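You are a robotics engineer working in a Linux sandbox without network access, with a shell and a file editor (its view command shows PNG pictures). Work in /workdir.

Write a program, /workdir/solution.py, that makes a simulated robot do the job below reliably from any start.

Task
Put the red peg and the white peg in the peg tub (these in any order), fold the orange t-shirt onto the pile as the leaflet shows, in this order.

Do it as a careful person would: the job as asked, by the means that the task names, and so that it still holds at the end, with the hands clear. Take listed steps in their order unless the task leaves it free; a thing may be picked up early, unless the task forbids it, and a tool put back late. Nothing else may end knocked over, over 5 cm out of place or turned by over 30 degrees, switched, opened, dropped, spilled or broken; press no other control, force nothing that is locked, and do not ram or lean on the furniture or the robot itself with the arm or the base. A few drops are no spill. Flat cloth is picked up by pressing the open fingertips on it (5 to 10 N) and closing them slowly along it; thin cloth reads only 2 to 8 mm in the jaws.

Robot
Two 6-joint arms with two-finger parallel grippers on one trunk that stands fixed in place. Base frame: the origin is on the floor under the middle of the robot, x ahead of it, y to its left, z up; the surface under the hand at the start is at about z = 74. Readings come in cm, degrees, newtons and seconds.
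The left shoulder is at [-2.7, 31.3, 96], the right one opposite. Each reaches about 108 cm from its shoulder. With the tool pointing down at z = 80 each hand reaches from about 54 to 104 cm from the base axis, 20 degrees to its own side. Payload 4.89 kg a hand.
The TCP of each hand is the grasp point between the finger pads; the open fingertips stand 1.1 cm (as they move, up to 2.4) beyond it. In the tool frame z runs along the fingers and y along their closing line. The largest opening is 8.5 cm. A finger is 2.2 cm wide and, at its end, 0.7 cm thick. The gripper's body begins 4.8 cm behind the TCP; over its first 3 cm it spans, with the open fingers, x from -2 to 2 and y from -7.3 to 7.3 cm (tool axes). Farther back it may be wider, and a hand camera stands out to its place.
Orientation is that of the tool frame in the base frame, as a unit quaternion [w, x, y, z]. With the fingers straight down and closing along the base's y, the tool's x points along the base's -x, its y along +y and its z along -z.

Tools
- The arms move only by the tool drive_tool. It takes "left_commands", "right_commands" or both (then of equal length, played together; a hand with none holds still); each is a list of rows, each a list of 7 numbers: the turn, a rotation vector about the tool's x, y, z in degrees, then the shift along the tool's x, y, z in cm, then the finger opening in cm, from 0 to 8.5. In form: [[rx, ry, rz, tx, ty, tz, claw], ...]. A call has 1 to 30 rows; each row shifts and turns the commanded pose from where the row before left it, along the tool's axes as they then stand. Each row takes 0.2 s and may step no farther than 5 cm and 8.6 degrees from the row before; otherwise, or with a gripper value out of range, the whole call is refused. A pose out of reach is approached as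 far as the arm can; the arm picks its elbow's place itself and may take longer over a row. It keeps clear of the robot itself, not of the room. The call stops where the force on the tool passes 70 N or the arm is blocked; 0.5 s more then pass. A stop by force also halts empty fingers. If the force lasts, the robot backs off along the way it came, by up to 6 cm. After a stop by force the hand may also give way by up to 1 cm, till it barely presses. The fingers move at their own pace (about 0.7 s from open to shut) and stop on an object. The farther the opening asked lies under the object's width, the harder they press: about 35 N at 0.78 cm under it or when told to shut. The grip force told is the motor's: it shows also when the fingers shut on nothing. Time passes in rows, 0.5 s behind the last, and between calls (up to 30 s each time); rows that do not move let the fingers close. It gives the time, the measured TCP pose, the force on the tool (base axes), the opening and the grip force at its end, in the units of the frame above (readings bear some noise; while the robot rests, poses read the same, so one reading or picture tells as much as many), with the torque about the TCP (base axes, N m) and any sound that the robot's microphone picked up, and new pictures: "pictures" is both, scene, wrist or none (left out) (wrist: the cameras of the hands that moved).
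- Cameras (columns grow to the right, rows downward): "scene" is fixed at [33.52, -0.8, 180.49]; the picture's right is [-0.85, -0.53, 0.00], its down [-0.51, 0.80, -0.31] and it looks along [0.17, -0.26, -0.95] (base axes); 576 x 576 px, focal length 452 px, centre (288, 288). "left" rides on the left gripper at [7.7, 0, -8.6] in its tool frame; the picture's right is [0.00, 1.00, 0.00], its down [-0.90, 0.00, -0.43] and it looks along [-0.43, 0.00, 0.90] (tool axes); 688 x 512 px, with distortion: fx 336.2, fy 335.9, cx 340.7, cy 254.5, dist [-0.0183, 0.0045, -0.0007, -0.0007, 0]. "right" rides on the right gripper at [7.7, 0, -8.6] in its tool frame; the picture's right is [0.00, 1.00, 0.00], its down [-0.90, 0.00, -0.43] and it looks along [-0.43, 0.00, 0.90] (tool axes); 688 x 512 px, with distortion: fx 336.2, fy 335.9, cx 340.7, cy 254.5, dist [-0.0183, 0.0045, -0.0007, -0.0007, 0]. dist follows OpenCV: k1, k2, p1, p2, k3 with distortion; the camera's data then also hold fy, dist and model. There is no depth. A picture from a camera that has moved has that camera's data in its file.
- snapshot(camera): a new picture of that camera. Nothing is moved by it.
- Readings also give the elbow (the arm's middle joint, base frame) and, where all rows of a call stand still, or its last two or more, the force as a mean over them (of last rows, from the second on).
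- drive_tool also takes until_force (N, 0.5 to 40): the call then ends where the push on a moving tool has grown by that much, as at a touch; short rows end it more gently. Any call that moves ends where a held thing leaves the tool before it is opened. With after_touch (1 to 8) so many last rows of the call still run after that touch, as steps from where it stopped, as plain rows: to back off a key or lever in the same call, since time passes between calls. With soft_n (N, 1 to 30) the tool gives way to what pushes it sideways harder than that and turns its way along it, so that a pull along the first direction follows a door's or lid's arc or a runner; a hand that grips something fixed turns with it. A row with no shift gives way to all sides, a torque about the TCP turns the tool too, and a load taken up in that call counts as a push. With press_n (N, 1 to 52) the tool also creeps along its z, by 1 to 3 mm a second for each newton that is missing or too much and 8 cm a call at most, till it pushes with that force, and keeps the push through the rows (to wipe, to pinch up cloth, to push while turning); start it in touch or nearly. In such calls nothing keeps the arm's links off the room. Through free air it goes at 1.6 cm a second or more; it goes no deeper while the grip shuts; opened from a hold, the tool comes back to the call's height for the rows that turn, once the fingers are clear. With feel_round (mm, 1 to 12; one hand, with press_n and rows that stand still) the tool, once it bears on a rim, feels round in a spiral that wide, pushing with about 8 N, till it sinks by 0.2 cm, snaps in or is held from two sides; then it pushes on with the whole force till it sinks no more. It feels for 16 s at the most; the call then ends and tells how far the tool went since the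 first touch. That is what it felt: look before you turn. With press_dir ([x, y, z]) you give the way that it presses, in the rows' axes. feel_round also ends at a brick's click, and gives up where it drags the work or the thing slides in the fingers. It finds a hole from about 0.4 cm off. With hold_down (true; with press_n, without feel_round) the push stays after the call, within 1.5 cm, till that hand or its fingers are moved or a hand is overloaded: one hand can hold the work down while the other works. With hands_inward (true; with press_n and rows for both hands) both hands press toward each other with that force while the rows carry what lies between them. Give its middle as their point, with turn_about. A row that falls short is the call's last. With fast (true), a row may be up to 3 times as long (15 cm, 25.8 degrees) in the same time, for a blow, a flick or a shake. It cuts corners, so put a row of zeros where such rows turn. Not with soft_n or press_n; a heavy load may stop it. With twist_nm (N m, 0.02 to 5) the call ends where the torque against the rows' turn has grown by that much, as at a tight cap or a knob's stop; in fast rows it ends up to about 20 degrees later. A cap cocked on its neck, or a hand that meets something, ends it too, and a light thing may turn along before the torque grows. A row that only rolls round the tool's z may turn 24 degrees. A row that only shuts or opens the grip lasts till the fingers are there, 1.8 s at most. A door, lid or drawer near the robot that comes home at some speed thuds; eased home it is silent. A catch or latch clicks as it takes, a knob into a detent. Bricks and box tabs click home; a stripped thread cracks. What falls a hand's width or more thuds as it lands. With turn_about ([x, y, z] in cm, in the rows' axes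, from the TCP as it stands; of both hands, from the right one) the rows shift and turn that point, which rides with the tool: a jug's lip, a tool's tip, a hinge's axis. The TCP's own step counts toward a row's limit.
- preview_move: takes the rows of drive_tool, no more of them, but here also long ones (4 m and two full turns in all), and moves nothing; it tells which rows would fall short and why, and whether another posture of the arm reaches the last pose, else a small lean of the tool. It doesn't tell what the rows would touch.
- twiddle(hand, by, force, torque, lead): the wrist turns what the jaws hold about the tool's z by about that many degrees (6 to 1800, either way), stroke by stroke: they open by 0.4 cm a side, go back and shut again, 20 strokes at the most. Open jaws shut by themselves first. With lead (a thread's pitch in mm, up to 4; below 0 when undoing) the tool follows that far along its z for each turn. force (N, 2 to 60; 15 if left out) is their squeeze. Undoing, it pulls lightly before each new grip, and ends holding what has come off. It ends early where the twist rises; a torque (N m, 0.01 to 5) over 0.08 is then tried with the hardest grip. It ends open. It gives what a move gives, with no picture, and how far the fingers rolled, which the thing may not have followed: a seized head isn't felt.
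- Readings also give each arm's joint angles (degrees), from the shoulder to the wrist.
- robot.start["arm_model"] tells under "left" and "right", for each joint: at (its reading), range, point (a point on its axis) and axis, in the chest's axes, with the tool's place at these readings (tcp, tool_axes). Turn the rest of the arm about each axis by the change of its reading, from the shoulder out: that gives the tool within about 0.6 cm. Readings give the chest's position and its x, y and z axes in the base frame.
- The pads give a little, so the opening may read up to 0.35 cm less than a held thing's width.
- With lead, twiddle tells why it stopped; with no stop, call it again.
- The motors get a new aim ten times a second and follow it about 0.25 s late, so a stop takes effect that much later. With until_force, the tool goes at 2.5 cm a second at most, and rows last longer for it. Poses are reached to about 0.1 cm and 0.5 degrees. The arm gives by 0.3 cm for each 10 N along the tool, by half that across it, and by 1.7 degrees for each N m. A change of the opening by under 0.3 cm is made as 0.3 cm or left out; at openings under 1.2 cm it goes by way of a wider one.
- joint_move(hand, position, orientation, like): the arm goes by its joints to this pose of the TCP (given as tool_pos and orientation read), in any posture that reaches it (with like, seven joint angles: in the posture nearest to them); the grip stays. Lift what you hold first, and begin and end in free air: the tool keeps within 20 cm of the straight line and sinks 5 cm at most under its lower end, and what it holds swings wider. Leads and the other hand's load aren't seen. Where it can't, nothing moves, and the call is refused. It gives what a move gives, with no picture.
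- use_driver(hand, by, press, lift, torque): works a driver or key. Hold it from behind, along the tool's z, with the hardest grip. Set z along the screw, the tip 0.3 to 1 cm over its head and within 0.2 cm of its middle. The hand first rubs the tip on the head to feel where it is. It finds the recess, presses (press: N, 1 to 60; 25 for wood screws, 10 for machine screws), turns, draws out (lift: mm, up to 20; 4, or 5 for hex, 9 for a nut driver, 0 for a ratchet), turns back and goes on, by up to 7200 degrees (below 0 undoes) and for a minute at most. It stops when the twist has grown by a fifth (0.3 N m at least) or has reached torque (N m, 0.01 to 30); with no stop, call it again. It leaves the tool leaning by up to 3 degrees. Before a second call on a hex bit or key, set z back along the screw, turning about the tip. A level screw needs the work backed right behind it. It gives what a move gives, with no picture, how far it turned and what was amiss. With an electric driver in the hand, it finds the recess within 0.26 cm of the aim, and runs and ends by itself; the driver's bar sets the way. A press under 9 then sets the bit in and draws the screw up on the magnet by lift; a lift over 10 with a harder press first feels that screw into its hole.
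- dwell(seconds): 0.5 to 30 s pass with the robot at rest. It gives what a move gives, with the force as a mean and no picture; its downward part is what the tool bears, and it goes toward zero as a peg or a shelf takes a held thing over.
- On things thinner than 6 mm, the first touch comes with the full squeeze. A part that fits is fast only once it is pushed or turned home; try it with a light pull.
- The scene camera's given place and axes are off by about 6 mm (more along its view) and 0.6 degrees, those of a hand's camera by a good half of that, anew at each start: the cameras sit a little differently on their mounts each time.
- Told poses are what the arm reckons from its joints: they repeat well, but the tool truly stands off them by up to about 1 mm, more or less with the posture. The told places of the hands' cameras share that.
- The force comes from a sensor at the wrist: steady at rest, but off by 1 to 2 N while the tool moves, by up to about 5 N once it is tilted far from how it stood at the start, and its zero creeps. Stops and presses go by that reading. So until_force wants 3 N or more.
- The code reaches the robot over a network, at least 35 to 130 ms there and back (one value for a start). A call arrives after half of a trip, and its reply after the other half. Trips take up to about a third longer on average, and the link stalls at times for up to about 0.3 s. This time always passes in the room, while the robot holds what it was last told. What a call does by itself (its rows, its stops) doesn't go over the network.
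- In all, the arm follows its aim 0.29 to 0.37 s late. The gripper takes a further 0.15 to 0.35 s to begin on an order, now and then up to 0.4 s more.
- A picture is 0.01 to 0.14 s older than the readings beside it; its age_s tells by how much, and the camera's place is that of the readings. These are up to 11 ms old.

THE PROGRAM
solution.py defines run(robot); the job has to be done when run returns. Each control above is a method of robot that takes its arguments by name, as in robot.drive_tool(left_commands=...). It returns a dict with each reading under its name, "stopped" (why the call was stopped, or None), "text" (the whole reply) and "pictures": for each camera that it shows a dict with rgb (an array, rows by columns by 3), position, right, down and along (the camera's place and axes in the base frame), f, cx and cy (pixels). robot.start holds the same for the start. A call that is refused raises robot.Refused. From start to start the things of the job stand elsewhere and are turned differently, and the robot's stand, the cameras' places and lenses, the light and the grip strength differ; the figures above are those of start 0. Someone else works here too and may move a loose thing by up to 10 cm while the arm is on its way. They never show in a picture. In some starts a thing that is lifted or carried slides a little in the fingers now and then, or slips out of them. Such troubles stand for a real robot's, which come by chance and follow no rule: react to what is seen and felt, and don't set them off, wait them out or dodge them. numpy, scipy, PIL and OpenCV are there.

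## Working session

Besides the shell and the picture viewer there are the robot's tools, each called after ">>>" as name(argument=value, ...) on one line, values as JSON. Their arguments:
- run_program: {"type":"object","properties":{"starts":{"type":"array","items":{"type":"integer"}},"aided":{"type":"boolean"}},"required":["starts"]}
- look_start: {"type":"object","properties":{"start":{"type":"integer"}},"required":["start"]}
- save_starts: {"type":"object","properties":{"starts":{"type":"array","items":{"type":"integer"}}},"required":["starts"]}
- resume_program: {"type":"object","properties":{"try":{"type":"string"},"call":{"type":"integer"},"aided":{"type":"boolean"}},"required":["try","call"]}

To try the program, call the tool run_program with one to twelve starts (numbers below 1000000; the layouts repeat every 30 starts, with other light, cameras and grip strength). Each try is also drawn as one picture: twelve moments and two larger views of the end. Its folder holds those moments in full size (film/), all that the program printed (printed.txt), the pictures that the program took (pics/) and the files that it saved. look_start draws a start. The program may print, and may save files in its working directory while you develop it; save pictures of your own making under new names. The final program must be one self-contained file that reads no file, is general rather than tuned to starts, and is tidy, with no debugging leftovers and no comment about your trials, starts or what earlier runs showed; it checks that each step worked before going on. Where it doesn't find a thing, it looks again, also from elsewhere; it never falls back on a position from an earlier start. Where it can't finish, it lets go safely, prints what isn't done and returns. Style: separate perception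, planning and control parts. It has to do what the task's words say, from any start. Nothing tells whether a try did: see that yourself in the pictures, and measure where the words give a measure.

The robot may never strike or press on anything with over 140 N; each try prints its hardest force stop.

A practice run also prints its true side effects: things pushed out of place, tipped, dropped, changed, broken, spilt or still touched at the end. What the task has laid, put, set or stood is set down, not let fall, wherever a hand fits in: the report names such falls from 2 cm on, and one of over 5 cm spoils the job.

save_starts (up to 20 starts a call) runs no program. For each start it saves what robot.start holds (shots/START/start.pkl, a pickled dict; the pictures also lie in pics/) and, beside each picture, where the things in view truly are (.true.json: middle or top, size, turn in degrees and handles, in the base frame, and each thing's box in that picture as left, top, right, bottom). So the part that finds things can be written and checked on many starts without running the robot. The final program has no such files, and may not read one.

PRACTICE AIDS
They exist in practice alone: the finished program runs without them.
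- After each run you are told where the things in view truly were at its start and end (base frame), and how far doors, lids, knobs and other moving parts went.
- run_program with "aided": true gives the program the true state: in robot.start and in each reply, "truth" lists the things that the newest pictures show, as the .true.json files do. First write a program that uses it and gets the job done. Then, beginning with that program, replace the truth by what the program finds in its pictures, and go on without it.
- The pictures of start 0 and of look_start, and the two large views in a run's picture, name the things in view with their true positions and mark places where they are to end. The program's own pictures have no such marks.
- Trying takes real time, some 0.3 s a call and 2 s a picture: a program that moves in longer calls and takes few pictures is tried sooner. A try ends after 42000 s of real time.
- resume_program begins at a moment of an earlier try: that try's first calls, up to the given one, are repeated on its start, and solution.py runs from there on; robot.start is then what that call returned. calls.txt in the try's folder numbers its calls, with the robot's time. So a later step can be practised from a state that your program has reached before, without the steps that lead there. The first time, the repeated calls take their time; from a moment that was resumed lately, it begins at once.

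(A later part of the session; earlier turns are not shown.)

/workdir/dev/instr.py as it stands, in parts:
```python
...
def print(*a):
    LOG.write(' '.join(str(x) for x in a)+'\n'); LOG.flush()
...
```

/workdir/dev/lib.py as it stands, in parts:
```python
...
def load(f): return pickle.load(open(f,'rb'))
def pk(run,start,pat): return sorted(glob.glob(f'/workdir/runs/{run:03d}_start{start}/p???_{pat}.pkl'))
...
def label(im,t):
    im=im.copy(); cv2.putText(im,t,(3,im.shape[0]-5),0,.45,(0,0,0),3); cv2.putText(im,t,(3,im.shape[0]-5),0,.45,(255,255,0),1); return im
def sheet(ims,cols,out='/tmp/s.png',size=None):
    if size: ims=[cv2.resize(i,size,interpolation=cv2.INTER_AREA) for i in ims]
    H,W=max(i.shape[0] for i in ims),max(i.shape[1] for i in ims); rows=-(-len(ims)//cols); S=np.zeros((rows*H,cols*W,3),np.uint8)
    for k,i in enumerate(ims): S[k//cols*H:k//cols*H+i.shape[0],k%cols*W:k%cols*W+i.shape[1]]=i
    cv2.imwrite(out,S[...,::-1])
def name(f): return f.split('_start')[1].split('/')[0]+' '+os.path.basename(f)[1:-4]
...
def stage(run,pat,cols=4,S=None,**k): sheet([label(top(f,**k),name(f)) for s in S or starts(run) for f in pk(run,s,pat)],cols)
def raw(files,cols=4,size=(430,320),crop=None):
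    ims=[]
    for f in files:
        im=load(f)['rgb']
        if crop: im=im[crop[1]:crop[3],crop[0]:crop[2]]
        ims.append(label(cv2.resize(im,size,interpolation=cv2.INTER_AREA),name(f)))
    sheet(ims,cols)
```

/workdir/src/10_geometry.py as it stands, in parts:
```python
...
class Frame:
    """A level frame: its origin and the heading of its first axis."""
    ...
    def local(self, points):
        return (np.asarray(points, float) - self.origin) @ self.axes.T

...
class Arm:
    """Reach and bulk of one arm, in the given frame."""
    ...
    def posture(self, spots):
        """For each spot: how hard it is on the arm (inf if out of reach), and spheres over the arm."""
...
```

View /tmp/a.png

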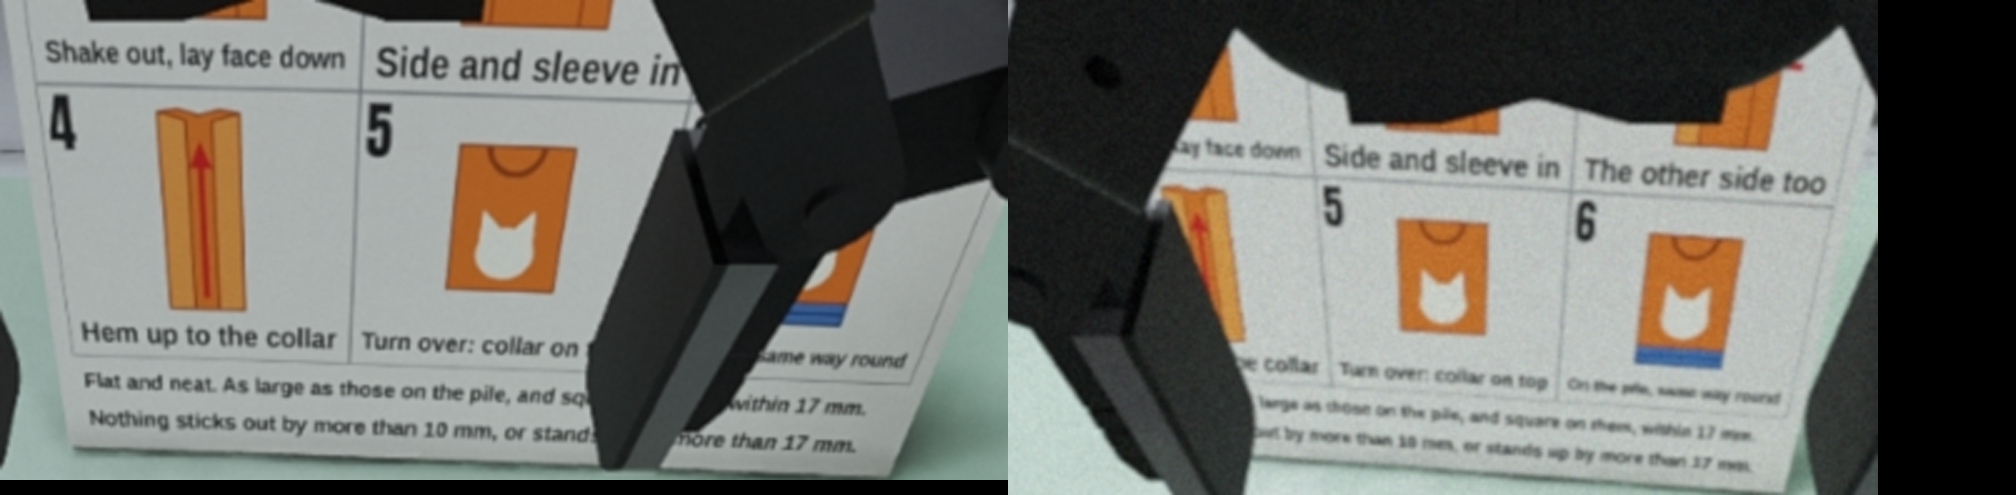

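```bash
cd /workdir; cat > /tmp/v.py <<'E'
from lib import *
LL=pickle.load(open('/workdir/dev/layouts.pkl','rb'))
r=lambda x:np.round(x).astype(int).tolist()
for i in range(30):
    l=LL[i]; F=Frame(l['u']*l['a0']+l['v']*l['b0'],l['th']); T=l['T']; L,R=F.local([6,42]),F.local([6,-42])
    d=lambda B,p:int(np.linalg.norm(B-np.array(p)))
    pc=F.local(T['pile']['centre'][:2]); tub=r(F.local(T['peg tub']['centre'][:2])) if 'peg tub' in T else None
    lf=(r(F.local(T['leaflet']['centre'][:2])),round(T['leaflet']['yaw']-l['th'])) if 'leaflet' in T else None
    print(i,round(l['th']),'L',r(L),'R',r(R),'pile',r(pc),'heap',r(F.local(T['orange t-shirt']['centre'][:2])),'tub',tub,'leaf',lf,'| L: hemL',d(L,(3,40)),'slvL',d(L,(34,47)),'pileFar',d(L,pc+[14,8]),'| R: hemR',d(R,(3,10)),'slvR',d(R,(34,3)),'hemL',d(R,(3,40)))
A=Arm('left',Frame(np.zeros(2),0))
for h in (1,6,15,28,44):
    out=[]
    for lean in (0,20,40,55,70,85):
        best=0
        for yaw in range(-150,151,15):
            D=np.arange(70,125,.5); sp=np.array([[6+d,42,h,yaw,lean,0] for d in D]); ok=np.isfinite(A.posture(sp)[0])
            if ok.any(): best=max(best,D[ok].max())
        out.append(best)
    print('h',h,out)
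E
dev/py /tmp/v.py
```

```text
0 0 L [-19, 83] R [-20, -1] pile [15, -10] heap [12, 32] tub [42, -3] leaf None | L: hemL 48 slvL 63 pileFar 97 | R: hemR 25 slvR 53 hemL 46
1 -45 L [-56, -14] R [3, -74] pile [14, -10] heap [17, 30] tub [42, -6] leaf None | L: hemL 80 slvL 108 pileFar 85 | R: hemR 83 slvR 82 hemL 113
2 -44 L [-62, -25] R [-3, -85] pile [15, -10] heap [11, 17] tub [41, -8] leaf None | L: hemL 91 slvL 119 pileFar 93 | R: hemR 95 slvR 95 hemL 125
3 -45 L [-61, -14] R [-1, -73] pile [16, -10] heap [20, 30] tub [41, -4] leaf None | L: hemL 83 slvL 112 pileFar 91 | R: hemR 83 slvR 83 hemL 113
4 0 L [-27, 64] R [-26, -20] pile [15, -10] heap [12, 23] tub [38, -9] leaf ([65, 27], -91) | L: hemL 38 slvL 62 pileFar 85 | R: hemR 42 slvR 64 hemL 67
5 0 L [-44, 56] R [-44, -28] pile [16, -10] heap [18, 26] tub None leaf None | L: hemL 50 slvL 79 pileFar 94 | R: hemR 60 slvR 84 hemL 82
6 0 L [-20, 64] R [-20, -20] pile [16, -10] heap [16, 28] tub [42, -6] leaf ([64, 30], -95) | L: hemL 33 slvL 56 pileFar 82 | R: hemR 37 slvR 58 hemL 64
7 -45 L [-61, -11] R [-1, -70] pile [14, -10] heap [16, 24] tub [40, -14] leaf None | L: hemL 81 slvL 111 pileFar 89 | R: hemR 80 slvR 81 hemL 109
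8 0 L [-41, 51] R [-41, -33] pile [15, -10] heap [15, 23] tub [40, -10] leaf None | L: hemL 45 slvL 75 pileFar 87 | R: hemR 61 slvR 83 hemL 85
9 -46 L [-57, -16] R [3, -75] pile [14, -10] heap [18, 28] tub [37, -11] leaf None | L: hemL 82 slvL 110 pileFar 86 | R: hemR 84 slvR 83 hemL 114
10 0 L [-54, 50] R [-54, -34] pile [14, -10] heap [14, 29] tub None leaf None | L: hemL 57 slvL 87 pileFar 97 | R: hemR 72 slvR 95 hemL 93
11 -45 L [-56, -16] R [4, -75] pile [15, -10] heap [17, 21] tub [40, -8] leaf None | L: hemL 81 slvL 109 pileFar 86 | R: hemR 85 slvR 83 hemL 115
12 0 L [-46, 45] R [-46, -39] pile [13, -10] heap [12, 31] tub [39, -7] leaf None | L: hemL 49 slvL 80 pileFar 87 | R: hemR 69 slvR 90 hemL 92
13 0 L [-50, 69] R [-50, -15] pile [14, -10] heap [15, 27] tub None leaf None | L: hemL 59 slvL 86 pileFar 105 | R: hemR 58 slvR 86 hemL 76
14 0 L [-34, 44] R [-34, -40] pile [16, -10] heap [17, 21] tub [42, -7] leaf None | L: hemL 36 slvL 67 pileFar 78 | R: hemR 61 slvR 80 hemL 87
15 0 L [-51, 47] R [-51, -37] pile [14, -10] heap [17, 25] tub None leaf None | L: hemL 54 slvL 84 pileFar 92 | R: hemR 71 slvR 93 hemL 94
16 0 L [-19, 52] R [-20, -32] pile [15, -10] heap [17, 34] tub [38, -7] leaf None | L: hemL 24 slvL 53 pileFar 72 | R: hemR 48 slvR 64 hemL 75
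17 0 L [-20, 34] R [-20, -50] pile [14, -10] heap [16, 30] tub [39, -4] leaf None | L: hemL 23 slvL 55 pileFar 60 | R: hemR 64 slvR 75 hemL 93
18 -46 L [-61, -21] R [-1, -80] pile [16, -10] heap [19, 26] tub [38, -9] leaf None | L: hemL 88 slvL 116 pileFar 92 | R: hemR 89 slvR 89 hemL 119
19 0 L [-20, 48] R [-20, -36] pile [15, -10] heap [16, 21] tub [39, -8] leaf ([71, 17], -92) | L: hemL 24 slvL 53 pileFar 70 | R: hemR 50 slvR 66 hemL 78
20 0 L [-20, 97] R [-21, 13] pile [14, -10] heap [13, 21] tub [41, -13] leaf None | L: hemL 61 slvL 73 pileFar 110 | R: hemR 23 slvR 55 hemL 35
21 1 L [-49, 55] R [-51, -29] pile [14, -10] heap [14, 27] tub None leaf None | L: hemL 54 slvL 83 pileFar 96 | R: hemR 66 slvR 90 hemL 87
22 0 L [-26, 73] R [-25, -11] pile [15, -10] heap [14, 28] tub None leaf None | L: hemL 43 slvL 65 pileFar 92 | R: hemR 35 slvR 61 hemL 58
23 -45 L [-51, -9] R [9, -68] pile [16, -10] heap [15, 37] tub [40, -3] leaf None | L: hemL 72 slvL 101 pileFar 80 | R: hemR 78 slvR 75 hemL 108
24 0 L [-18, 60] R [-18, -24] pile [17, -10] heap [17, 24] tub [41, -7] leaf ([70, 23], -92) | L: hemL 29 slvL 53 pileFar 79 | R: hemR 40 slvR 58 hemL 67
25 -45 L [-65, -15] R [-6, -74] pile [16, -10] heap [18, 36] tub [41, -6] leaf None | L: hemL 87 slvL 116 pileFar 96 | R: hemR 84 slvR 87 hemL 114
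26 0 L [-50, 60] R [-50, -24] pile [14, -10] heap [17, 29] tub [36, -5] leaf None | L: hemL 56 slvL 85 pileFar 99 | R: hemR 63 slvR 88 hemL 83
27 0 L [-45, 54] R [-44, -30] pile [16, -10] heap [18, 24] tub [39, -8] leaf None | L: hemL 50 slvL 79 pileFar 93 | R: hemR 61 slvR 85 hemL 84
28 -1 L [-30, 54] R [-29, -30] pile [16, -10] heap [14, 25] tub [41, -5] leaf None | L: hemL 35 slvL 64 pileFar 81 | R: hemR 51 slvR 70 hemL 76
29 -45 L [-57, -8] R [2, -68] pile [15, -10] heap [15, 33] tub [41, -9] leaf None | L: hemL 76 slvL 106 pileFar 86 | R: hemR 77 slvR 77 hemL 107
h 1 [np.float64(91.5), np.float64(100.0), np.float64(106.0), np.float64(108.0), np.float64(107.5), np.float64(104.5)]
h 6 [np.float64(91.0), np.float64(100.0), np.float64(106.5), np.float64(109.0), np.float64(108.5), np.float64(106.0)]
h 15 [np.float64(89.0), np.float64(98.5), np.float64(106.0), np.float64(109.0), np.float64(110.0), np.float64(108.0)]
h 28 [np.float64(84.5), np.float64(95.0), np.float64(104.0), np.float64(108.0), np.float64(110.0), np.float64(109.0)]
h 44 [np.float64(75.5), np.float64(87.5), np.float64(98.0), np.float64(104.0), np.float64(107.0), np.float64(108.0)]
```

```bash
cd /workdir; cat > /tmp/v.py <<'E'
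from lib import *
stage(9,'s2*',cols=5,half=27,px=7,centre=(23,25))
E
dev/py /tmp/v.py; grep -h "tr1" -B3 runs/009_start{6,28,8}/log.txt | grep "t=" | cut -c1-260
```

```text
  t=272.4 real=5895 n=5 {'press_n': 7}  l:[22.9, 16.0, 0.6, 123.1, 13.1, -19.8] w=0.41 F=[-0.3, 2.7, 6.4] r:[22.0, 30.9, 0.6, 48.1, -21.0, -24.1] w=0.48 F=[0.8, -1.8, 8.7]
  t=255.8 real=5304 n=5 {'press_n': 7}  l:[26.4, 21.5, 0.4, 11.7, 35.5, 7.4] w=0.44 F=[-2.5, 2.4, 8.1] r:[25.6, 33.5, 0.8, 191.2, 0.3, -0.3] w=0.48 F=[0.6, -1.9, 6.1]
  t=226.5 real=5670 n=5 {'press_n': 7}  l:[21.3, 16.7, 0.3, -8.9, 47.7, -7.7] w=0.25 F=[-1.8, 0.3, 6.5] r:[25.6, 29.4, 0.6, 170.9, 11.6, -2.0] w=0.32 F=[-0.9, -1.3, 6.2]
```

View /tmp/s.png

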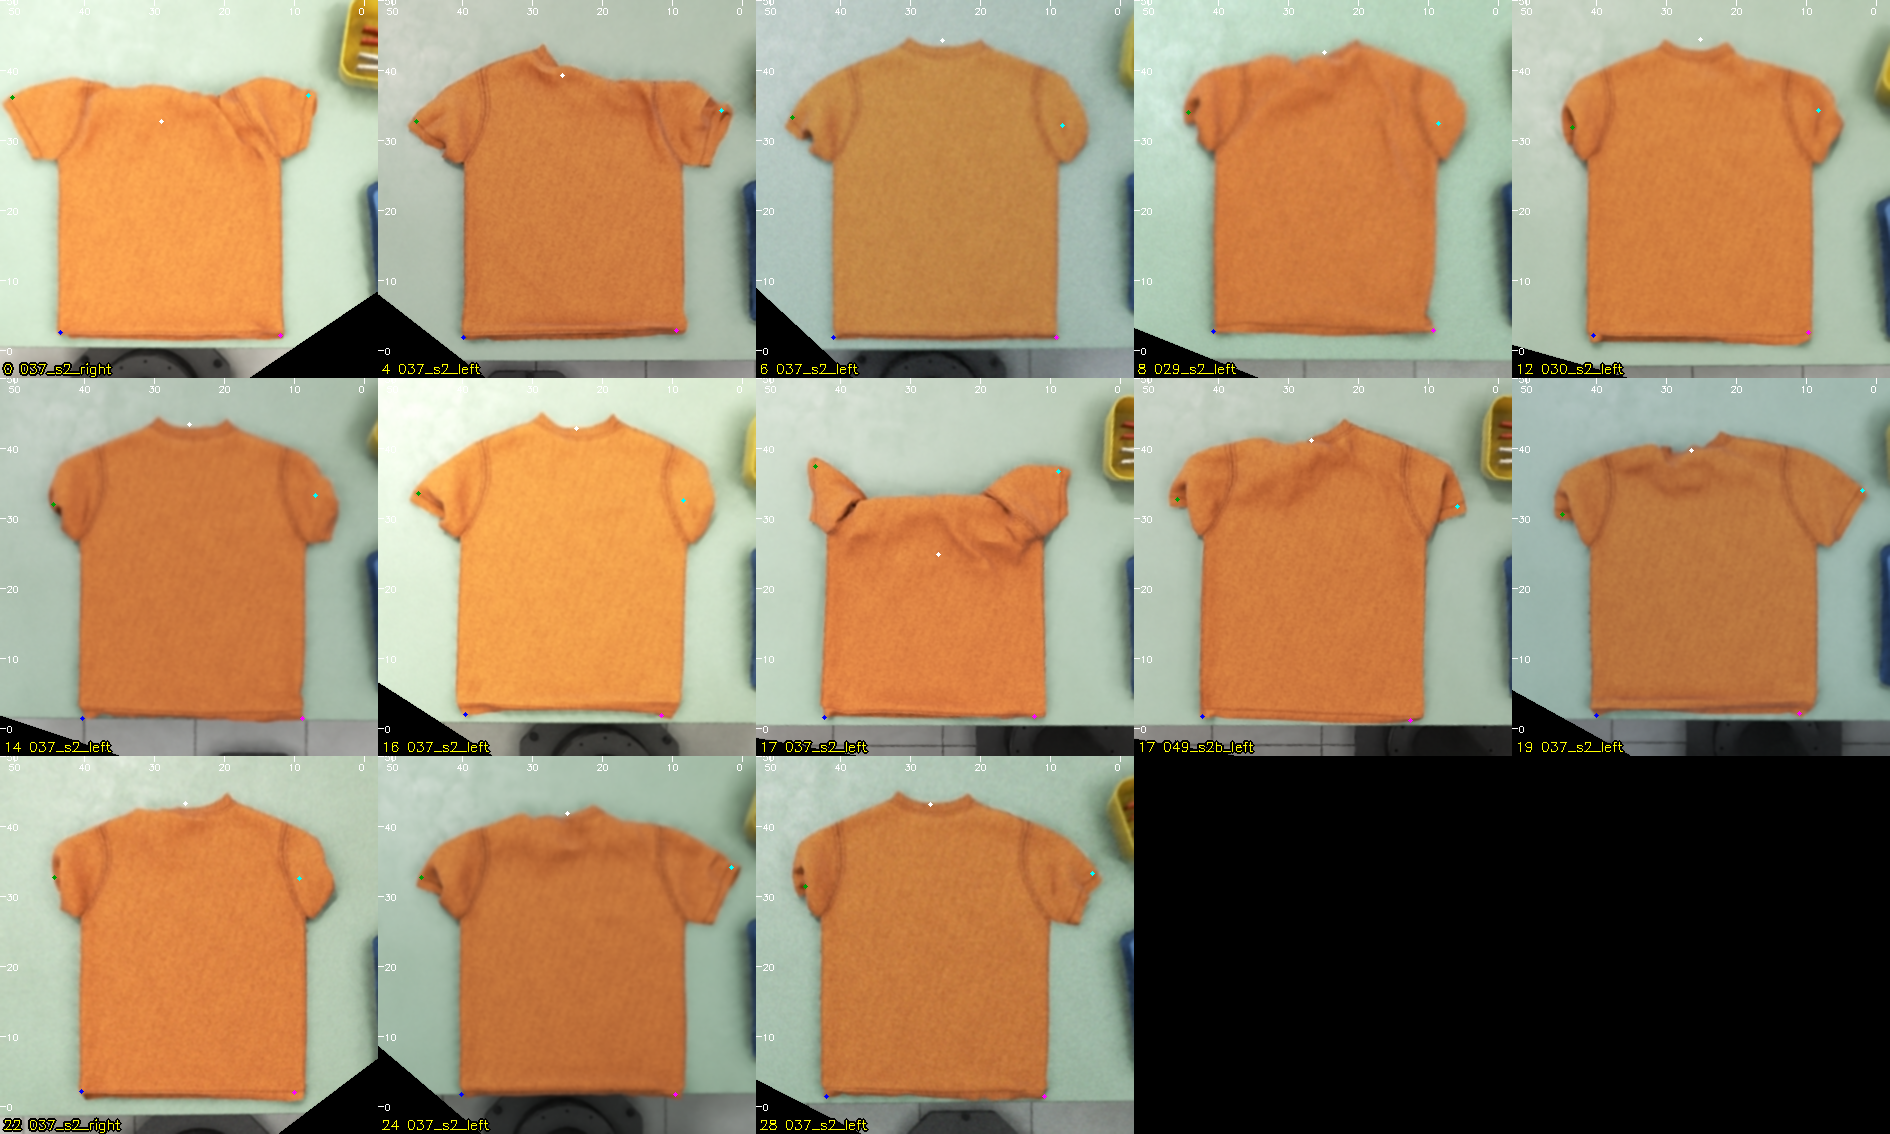

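```bash
cd /workdir; cat > /tmp/v.py <<'E'
from lib import *
ims=[]
for s in (2,25,23):
    d=load(f'/workdir/shots/{s}/start.pkl'); print(s,d['left_tool_pos'],d['right_tool_pos'],d['pictures']['scene']['position'])
    for c in ('scene','left','right'): ims.append(label(cv2.resize(d['pictures'][c]['rgb'],(500,420) if c!='scene' else (420,420)),f'{s} {c}'))
sheet(ims,3)
import json
print({(tuple(o['size']),tuple(o['foot_top_z'])) for s in range(40) for o in json.load(open(f'/workdir/shots/{s}/pics/000_scene.true.json'))['things'] if o['name'].startswith('folded')})
E
dev/py /tmp/v.py; grep -H "moved" runs/009_start*/log.txt | grep -v "\[0.0, 0.0, 0.0\]" | grep -v "\[-\?0.[01], -\?0.[01], -\?0.[01]\]"; for s in 8 14 12; do echo == $s; grep -n "STOP\|TROUBLE" runs/009_start$s/log.txt | cut -c1-250; done
```

```text
2 [51.66, 21.74, 106.32] [58.18, -24.9, 106.14] [ 45.2    7.39 184.45]
25 [61.2, 26.84, 106.65] [70.33, -32.99, 102.4] [ 49.01   5.39 182.15]
23 [61.89, 33.75, 107.64] [52.47, -19.77, 102.37] [ 48.28  20.17 183.24]
{((18.9, 22.9, 2.1), (76.1, 78.2)), ((18.9, 22.9, 2.1), (73.8, 76.2))}
== 8
14:  t=17.9 real=76 n=2  STOP stopped in row 2 (right hand): the force on the tool passed its limit at 70 N (the readings are from after the stop); the commanded pose is now the measured one r:[11.4, -8.2, 5.5, 104.7, -0.6, -0.2] w=4.2 F=[-0.6, 0.8, 
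15:PEG TROUBLE a move was stopped: stopped in row 2 (right hand): the force on the tool passed its limit at 70 N (the readings are from after the stop); the commanded pose is now the measured one
32:  t=50.4 real=1091 n=2 {'until_force': 3.5} STOP stopped in row 2 (left hand): the force on the tool changed by as much as was asked; the commanded pose now lies on the row's line, as far along as the tool got l:[14.0, 45.3, 37.9, -90.1, 0.1, 0.1]
== 14
57:  t=82.6 real=1206 n=2 {'until_force': 3.5} STOP stopped in row 2 (right hand): the force on the tool changed by as much as was asked; the commanded pose now lies on the row's line, as far along as the tool got l:[14.0, 45.6, 37.9, -90.0, -0.2, 0.
155:TROUBLE missed
169:TROUBLE missed
== 12
17:  t=23.6 real=104 n=11  STOP stopped in row 5 (right hand): the held thing left the tool; the commanded pose is now the measured one r:[19.6, -8.1, 12.4, 95.4, -0.7, 7.8] w=1.12 F=[-0.4, -0.5, 0.2]
18:PEG TROUBLE a move was stopped: stopped in row 5 (right hand): the held thing left the tool; the commanded pose is now the measured one
35:  t=54.8 real=1126 n=2 {'until_force': 3.5} STOP stopped in row 2 (left hand): the force on the tool changed by as much as was asked; the commanded pose now lies on the row's line, as far along as the tool got l:[14.0, 45.5, 37.8, -89.8, -0.1, -0.
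154:TROUBLE missed
185:  t=260.9 real=5941 n=19  STOP stopped in row 4 (left hand): the arm was blocked (arm near the other arm); the commanded pose is now the measured one l:[8.4, 19.4, 20.1, 77.8, 1.5, -30.2] w=3.81 F=[0.1, -1.3, 0.2] r:[27.6, 36.6, 20.4, 149.0, 17.3
186:TROUBLE a move was stopped: stopped in row 4 (left hand): the arm was blocked (arm near the other arm); the commanded pose is now the measured one
```

View /tmp/s.png

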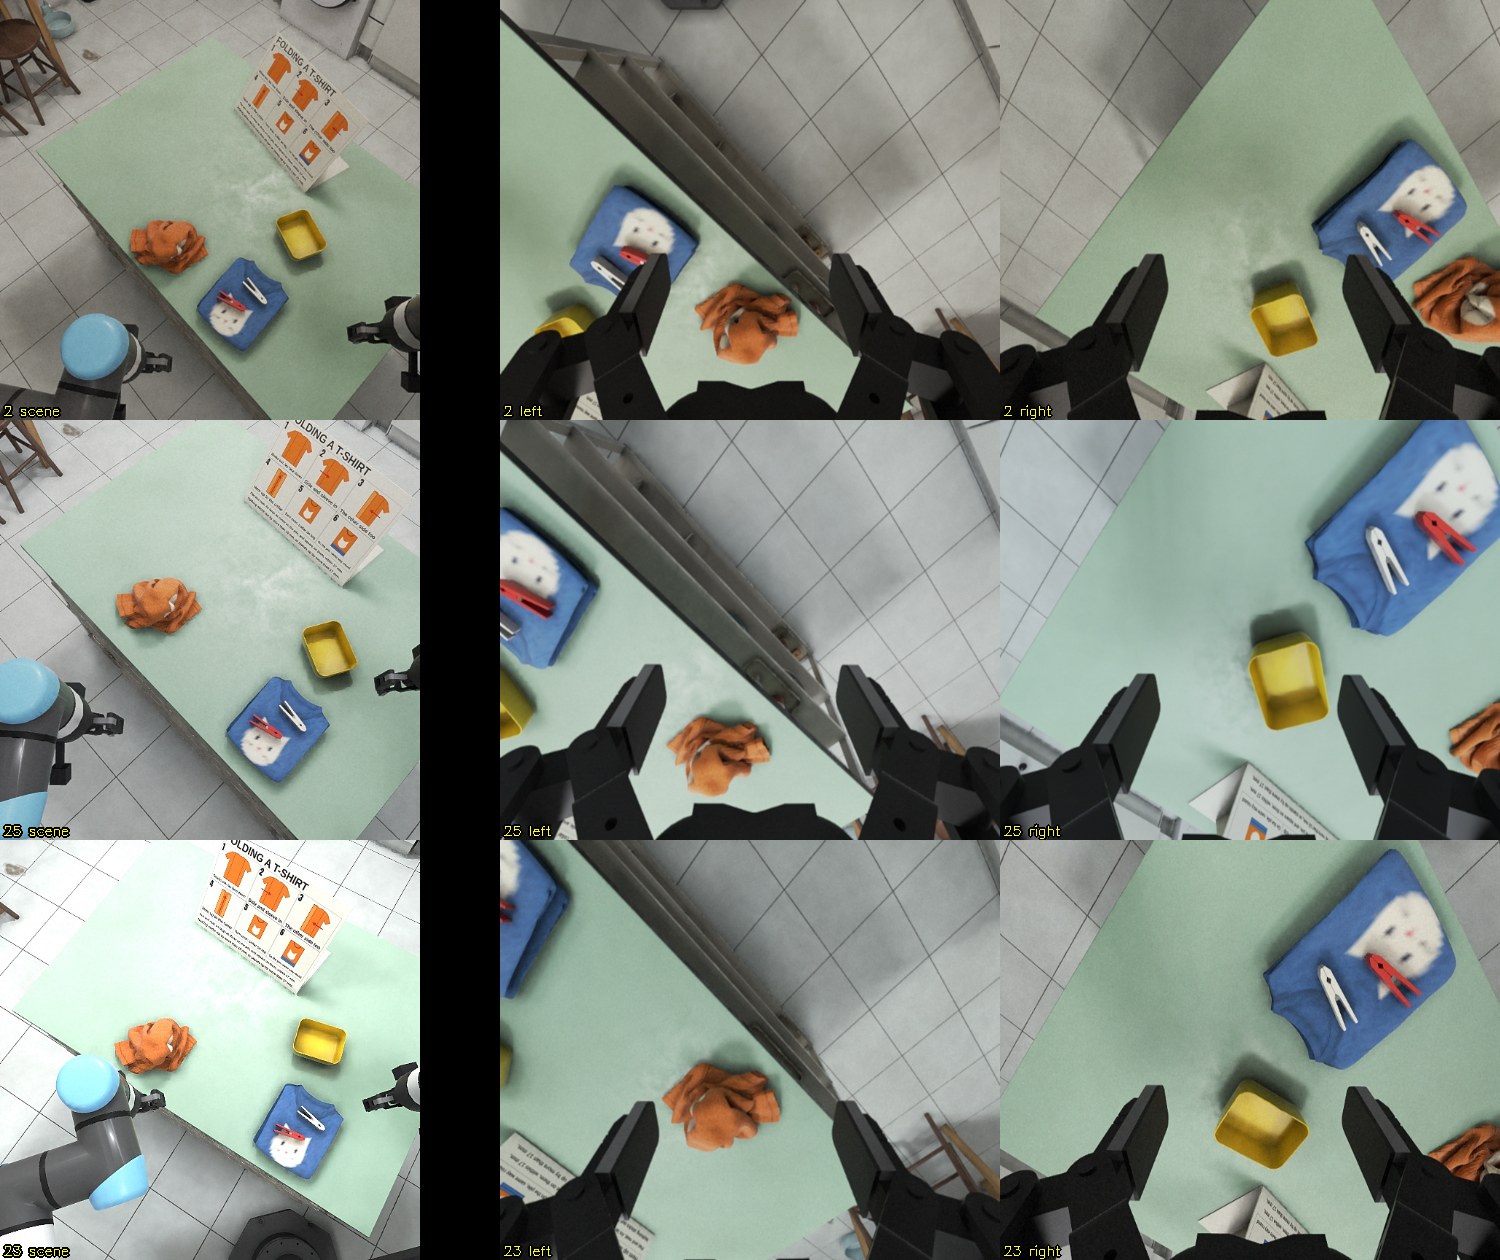

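```bash
cd /workdir; cat > /tmp/v.py <<'E'
from lib import *
ims=[]
for s in (8,14,12):
    for f in sorted(glob.glob(f'/workdir/runs/009_start{s}/p0[01]*.pkl'))[2:15]:
        p=load(f); T=p['truth']
        print(name(f),p['time'],[(k[:3],np.round(T[k]['centre'],1).tolist(),round(T[k]['yaw']),T[k]['tilt']) for k in ('red peg','white peg') if k in T])
raw(pk(9,14,'peg*')+pk(9,14,'tub*')+pk(9,8,'peg*')+pk(9,12,'peg*'),cols=5,size=(380,250),crop=(90,0,590,330))
E
dev/py /tmp/v.py | grep -v "slv\|heap_l"
```

```text
8 003_tub_right None [('red', [11.4, -8.2, 5.0], -75, 0), ('whi', [18.0, -10.9, 5.0], -95, 0)]
8 004_pegs_right None [('red', [11.4, -8.2, 5.0], -75, 0), ('whi', [18.0, -10.9, 5.0], -95, 0)]
8 005_peghover_right None [('red', [11.4, -8.2, 5.0], -75, 0), ('whi', [18.0, -10.9, 5.0], -95, 0)]
8 007_heap_right None [('red', [10.0, -14.0, 5.0], -78, 0), ('whi', [17.8, -10.9, 5.0], -95, 0)]
8 012_hang1_scene None [('red', [10.0, -14.0, 5.0], -78, 0), ('whi', [17.8, -10.9, 5.0], -95, 0)]
14 003_tub_right None [('red', [13.0, -8.3, 5.0], -73, 0), ('whi', [19.7, -10.7, 5.0], -93, 0)]
14 004_pegs_right None [('red', [13.0, -8.3, 5.0], -73, 0), ('whi', [19.7, -10.7, 5.0], -93, 0)]
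14 005_peghover_right None [('red', [13.0, -8.3, 5.0], -73, 0), ('whi', [19.7, -10.7, 5.0], -93, 0)]
14 006_peggrip_right None [('red', [13.0, -8.3, 5.0], -73, 0), ('whi', [19.7, -10.7, 5.0], -93, 0)]
14 007_tubhover_right None [('red', [42.9, -8.1, 11.3], -118, 0), ('whi', [19.7, -10.7, 5.0], -93, 0)]
14 008_tub_right None [('red', [42.9, -8.1, 1.2], -118, 0), ('whi', [19.7, -10.7, 5.0], -93, 0)]
14 009_pegs_right None [('red', [42.9, -8.1, 1.2], -118, 0), ('whi', [19.7, -10.7, 5.0], -93, 0)]
14 010_peghover_right None [('red', [42.9, -8.1, 1.2], -118, 0), ('whi', [19.7, -10.7, 5.0], -93, 0)]
14 011_peggrip_right None [('red', [42.9, -8.1, 1.2], -118, 0), ('whi', [22.9, -6.3, 5.0], -132, 0)]
14 012_tubhover_right None [('red', [42.9, -8.1, 1.2], -118, 0), ('whi', [22.9, -6.3, 5.0], -132, 0)]
14 013_tubend_right None [('red', [43.1, -8.2, 1.2], -119, 0), ('whi', [22.9, -6.3, 5.0], -132, 0)]
14 015_heap_right None [('red', [43.1, -8.2, 1.2], -119, 0), ('whi', [22.9, -6.3, 5.0], -132, 0)]
12 003_tub_right None [('red', [10.1, -8.3, 5.0], -74, 0), ('whi', [16.8, -10.8, 5.0], -94, 0)]
12 004_pegs_right None [('red', [10.1, -8.3, 5.0], -74, 0), ('whi', [16.8, -10.8, 5.0], -94, 0)]
12 005_peghover_right None [('red', [10.1, -8.3, 5.0], -74, 0), ('whi', [16.8, -10.8, 5.0], -94, 0)]
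12 006_peggrip_right None [('red', [10.0, -8.4, 5.0], -72, 0), ('whi', [16.8, -10.8, 5.0], -94, 0)]
12 008_heap_right None [('red', [13.1, -6.6, 5.0], -82, 0), ('whi', [16.8, -10.8, 5.0], -94, 0)]
12 013_hang1_scene None [('red', [13.1, -6.6, 5.0], -82, 0)]
```

View /tmp/s.png

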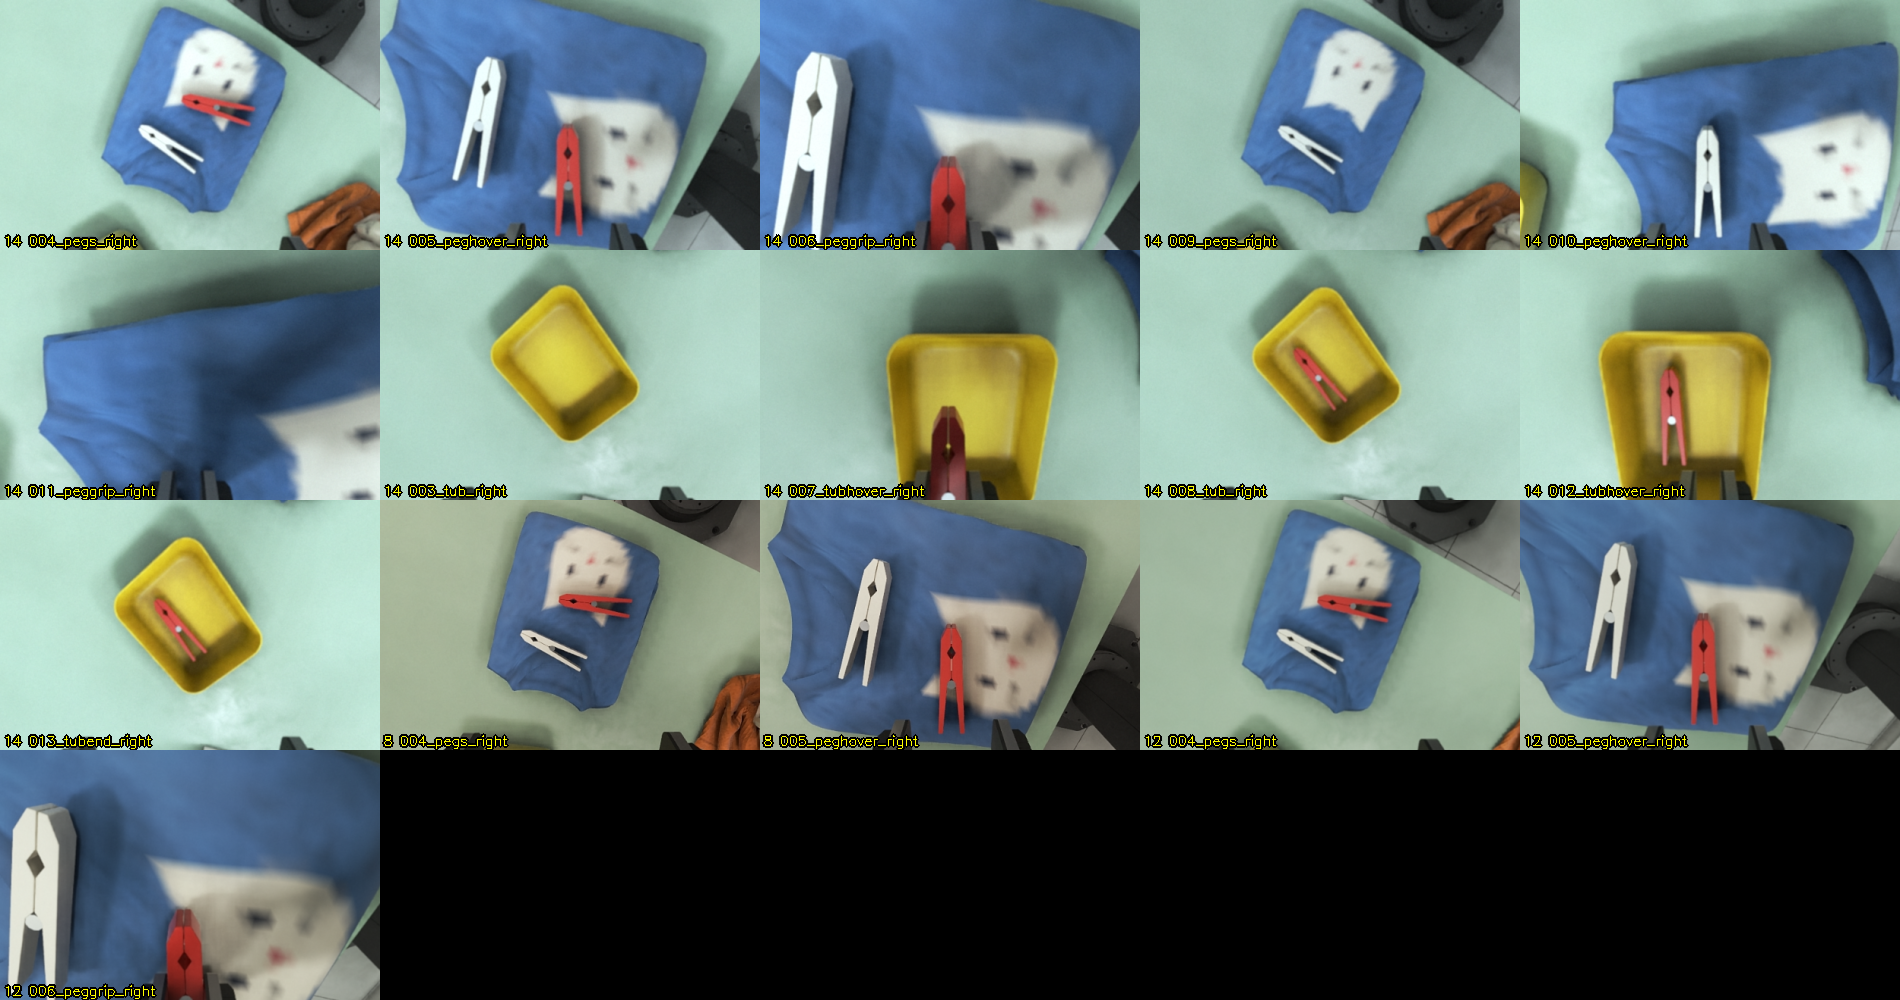

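```bash
cd /workdir; cat dev/e4.py dev/e6.py; head -c 2500 runs/006_start5/printed.txt; echo; head -c 1500 runs/007_start5/printed.txt; ls runs/006_start5 runs/007_start5; for s in 0 17 19 4 24; do echo == $s; grep -v "truth\|^ *File\|^    " runs/009_start$s/log.txt | grep -B2 -m2 "TROUBLE\|Trouble" | cut -c1-330; done
```

```text
def run(robot):
    b=Bot(robot); rng=np.random.default_rng(int(abs(robot.start['left_tool_pos'][0])*100)); out=[]
    b.go(left=(np.array([55,35,112.]),down(0),3.),right=(np.array([55,-35,112.]),down(0),3.),step=4.9)
    for i in range(260):
        c=np.array([rng.uniform(38,78),rng.uniform(-20,20),92]); phi=90+rng.choice([-1,1])*rng.uniform(20,130); sep=rng.uniform(12,20)
        d=np.append(dirv(phi),0); P={}
        for h,sg in (('left',1),('right',-1)):
            yaw=wrap(phi+rng.choice([0,90,180,270]))
            if abs(wrap(yaw-radial(h,c)))>150: yaw=wrap(yaw+180)
            t=rng.uniform(0,30); away=unit(sg*d[:2]+[0,sg])
            t*=-np.sign(dirv(yaw)@away)
            R=down(yaw,t); p=c+sg*d*sep/2-TIP*R[:,2]
            P[h]=[(p+[0,sg*30,0],down(yaw/2,t/2),3.),(p+[0,sg*30,0],R,3.),(p,R,3.)]
        if max(stretch(h,*P[h][k][:2]) for h in HANDS for k in (1,2))>80: continue
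        try: r=robot.preview_move(**{h+'_commands':b.rows(h,P[h]) for h in HANDS})
        except robot.Refused as e: print('refused',e); continue
        out.append((P,r['text'],{k:v for k,v in r.items() if k not in('text','pictures')}))
    pickle.dump(out,open('prev.pkl','wb'))
def run(robot):
    H=Hands(robot); P=Planner(H.frame); rng=np.random.default_rng(int(abs(robot.start['left_tool_pos'][0])*100)); out=[]
    for h in HANDS:
        o=HANDS[1-HANDS.index(h)]; s=SIDE[h]
        H.follow({h:[np.array([56,s*25,25,0,0,0.])],o:[P.arms[o].rest(60)]})
        for i in range(190):
            tip=np.array([rng.uniform(8,42),s*rng.uniform(-15,62),rng.choice([1,1,10,25,44])]); br=P.arms[h].bearing(tip)
            sp=np.array([*tip,br+rng.uniform(-120,120),*(rng.uniform(0,45)*towards(rng.uniform(0,360)))])
            pre=sp.copy(); pre[:2]=P.arms[h].base[:2]+55*towards(np.clip(br*s,-60,30)*s); pre[2]=max(pre[2],12)
            try: r=robot.preview_move(**{h+'_commands':H.rows(h,[pre,sp],[3,3])})
            except robot.Refused as e: continue
            out.append((h,sp,r['text']))
    pickle.dump(out,open('prev.pkl','wb'))

runs/006_start5:
calls.txt
film
film.png
log.txt
pics
prev.pkl
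printed.txt
solution.py

runs/007_start5:
calls.txt
film
film.png
log.txt
pics
prev.pkl
printed.txt
solution.py
== 0
   plan ['right'] 11.7 0.3s
  t=170.5 real=3662 n=30   l:[3.4, 13.5, 19.7, -45.4, -10.9, 2.8] w=3.04 F=[0.6, -0.7, -0.1] r:[19.8, -34.8, 37.9, -39.9, -0.0, -0.1] w=3.04 F=[-0.1, 0.1, 0.0]
TROUBLE the left hand fell short
Traceback (most recent call last):
<run_path>.Trouble: the left hand fell short
== 17
   plan ['left', 'right'] 14.8 5.2s
  t=282.0 real=5784 n=27  STOP stopped in row 26 (left hand): the arm was blocked (arm near the other arm); the commanded pose is now the measured one l:[5.3, 39.1, 19.1, 55.0, -10.9, -3.9] w=3.0 F=[1.2, 0.2, -0.9] r:[2.3, 22.0, 18.6, 72.4, -6.5, 8.2] w=3.0 F=[2.0, 0.3, -0.5]
TROUBLE a move was stopped: stopped in row 26 (left hand): the arm was blocked (arm near the other arm); the commanded pose is now the measured one
Traceback (most recent call last):
<run_path>.Trouble: a move was stopped: stopped in row 26 (left hand): the arm was blocked (arm near the other arm); the commanded pose is now the measured one
== 19
   plan ['right'] 11.4 1.8s
  t=215.6 real=4759 n=30   l:[20.3, 81.8, 37.9, 39.4, -2.1, 10.3] w=2.96 F=[-0.2, 0.0, -0.8] r:[3.0, 39.0, 19.0, 78.3, -13.6, 16.7] w=2.19 F=[0.8, -0.4, -1.2]
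TROUBLE the right hand fell short
Traceback (most recent call last):
<run_path>.Trouble: the right hand fell short
== 4
  t=257.3 real=5592 n=30   l:[27.0, 24.3, 28.7, 9.1, -8.4, -4.3] w=0.64 F=[1.1, 0.2, 0.0] r:[25.1, 37.3, 28.6, 173.2, 26.1, 3.6] w=0.48 F=[-0.5, 0.3, -0.6]
  t=258.0 real=5614 n=9  STOP stopped in row 1 (left hand): the arm was blocked (arm near the other arm); the commanded pose is now the measured one l:[27.0, 24.3, 28.7, 9.2, -8.4, -4.3] w=0.64 F=[0.8, 1.1, 0.2] r:[25.1, 37.3, 28.6, 173.3, 26.1, 3.6] w=0.48 F=[0.0, 0.8, -1.0]
TROUBLE a move was stopped: stopped in row 1 (left hand): the arm was blocked (arm near the other arm); the commanded pose is now the measured one
Traceback (most recent call last):
<run_path>.Trouble: a move was stopped: stopped in row 1 (left hand): the arm was blocked (arm near the other arm); the commanded pose is now the measured one
== 24
  t=161.7 real=3716 n=2   r:[3.5, 9.8, 0.2, -0.2, 0.1, -0.3] w=3.01 F=[-0.2, -0.7, 0.9]
  t=162.8 real=3749 n=2   r:[3.5, 9.8, 7.0, -0.2, 0.2, -0.2] w=3.01 F=[0.1, 0.0, -1.0]
TROUBLE missed
--
  t=173.4 real=3789 n=2   r:[34.1, 2.9, 0.0, 60.5, -0.1, 0.4] w=3.01 F=[0.3, -0.6, -0.1]
  t=174.5 real=3792 n=2   r:[34.1, 2.8, 6.7, 60.5, -0.1, 0.4] w=3.01 F=[0.3, 0.0, -1.1]
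TROUBLE missed
```

```bash
cd /workdir; cat dev/arm.py; cat > /tmp/v.py <<'E'
from lib import *
stage(9,'s1_*',cols=6,half=27,px=5,centre=(17,25))
E
dev/py /tmp/v.py
```

```text
import numpy as np
from scipy.spatial.transform import Rotation as Rot
UP=np.array([0,0,1.]); BASE={'left':np.array([6.,42,96]),'right':np.array([6.,-42,96])}
def unit(v): v=np.asarray(v,float); return v/np.linalg.norm(v)
def chain(h,p,R):
    s=1 if h=='left' else -1; z=R[:,2]
    w3=p-24.2*z; W=w3-BASE[h]; d=np.hypot(W[0],W[1]); phi=np.arctan2(W[1],W[0])+s*np.arcsin(min(1,13.4/d))
    f=np.array([np.cos(phi),np.sin(phi),0]); n=np.array([-f[1],f[0],0]); u=unit(np.cross(z,n))
    w2=w3-10*u; w1=w2+s*12.7*n; v=w1-BASE[h]; x,y=v@f,v[2]; D=np.hypot(x,y)
    el=np.arctan2(y,x)+np.arccos(np.clip((42.5**2+D*D-39.2**2)/(2*42.5*D),-1,1))
    e=BASE[h]+42.5*(f*np.cos(el)+UP*np.sin(el))
    roll=np.degrees(np.arctan2(-R[:,0]@np.cross(u,z),-R[:,0]@u))
    bend=np.degrees(np.arccos(np.clip((D*D-42.5**2-39.2**2)/(2*42.5*39.2),-1,1)))
    caps=[(BASE[h]-s*13.8*n,e-s*13.8*n,5.5),(e,w1,4.),(w1+s*3*n,w2,4.),(w2-3*u,w3,4.),(w3-3*z,p-9*z,4.),
          (p-6*z-5*R[:,1],p-6*z+5*R[:,1],2.),(p-6*z,p+1.5*z,2.),(p-10*z+7*R[:,0]-1*R[:,1],p-10*z+7*R[:,0]+1*R[:,1],2.5)]
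    return dict(D=D,roll=roll,caps=caps,bend=bend,el=np.degrees(el),phi=np.degrees(phi),pitch=np.degrees(np.arctan2(z@f,-z[2])),side=np.degrees(np.arcsin(z@n)))
def segd(a,b,c,d):
    t=np.linspace(0,1,15)[:,None]; P=a+(b-a)*t; e=d-c; k=np.clip((P-c)@e/(e@e),0,1)[:,None]
    return np.linalg.norm(P-c-k*e,axis=1).min()
def gap(L,Rr):
    return min((segd(a,b,c,d)-r-q,i,j) for i,(a,b,r) in enumerate(L['caps']) for j,(c,d,q) in enumerate(Rr['caps']))
if __name__=='__main__':
    import pickle,re
    rows=[]
    for s in (5,10,15):
        for P,t,k in pickle.load(open(f'/workdir/runs/006_start{s}/prev.pkl','rb')):
            L,Rr=[chain(h,*P[h][-1][:2]) for h in ('left','right')]
            if 'joint' in t or 'body' in t:
                h='left' if t.startswith('left') else 'right'; C=L if h=='left' else Rr
                if s==5: print(t[:90],{k:round(v) for k,v in C.items() if k!='caps'},{k:round(v) for k,v in chain(h,*P[h][1][:2]).items() if k!='caps'})
                continue
            g=min(gap(*[chain(h,P[h][1][0]*(1-f)+P[h][2][0]*f,P[h][2][1]) for h in ('left','right')]) for f in (.7,.8,.9,1))
            rows.append((g,'meet' in t))
    rows.sort()
    print([(round(g[0],1),g[1],g[2],int(m)) for g,m in rows if g[0]<2.5 or m])
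```

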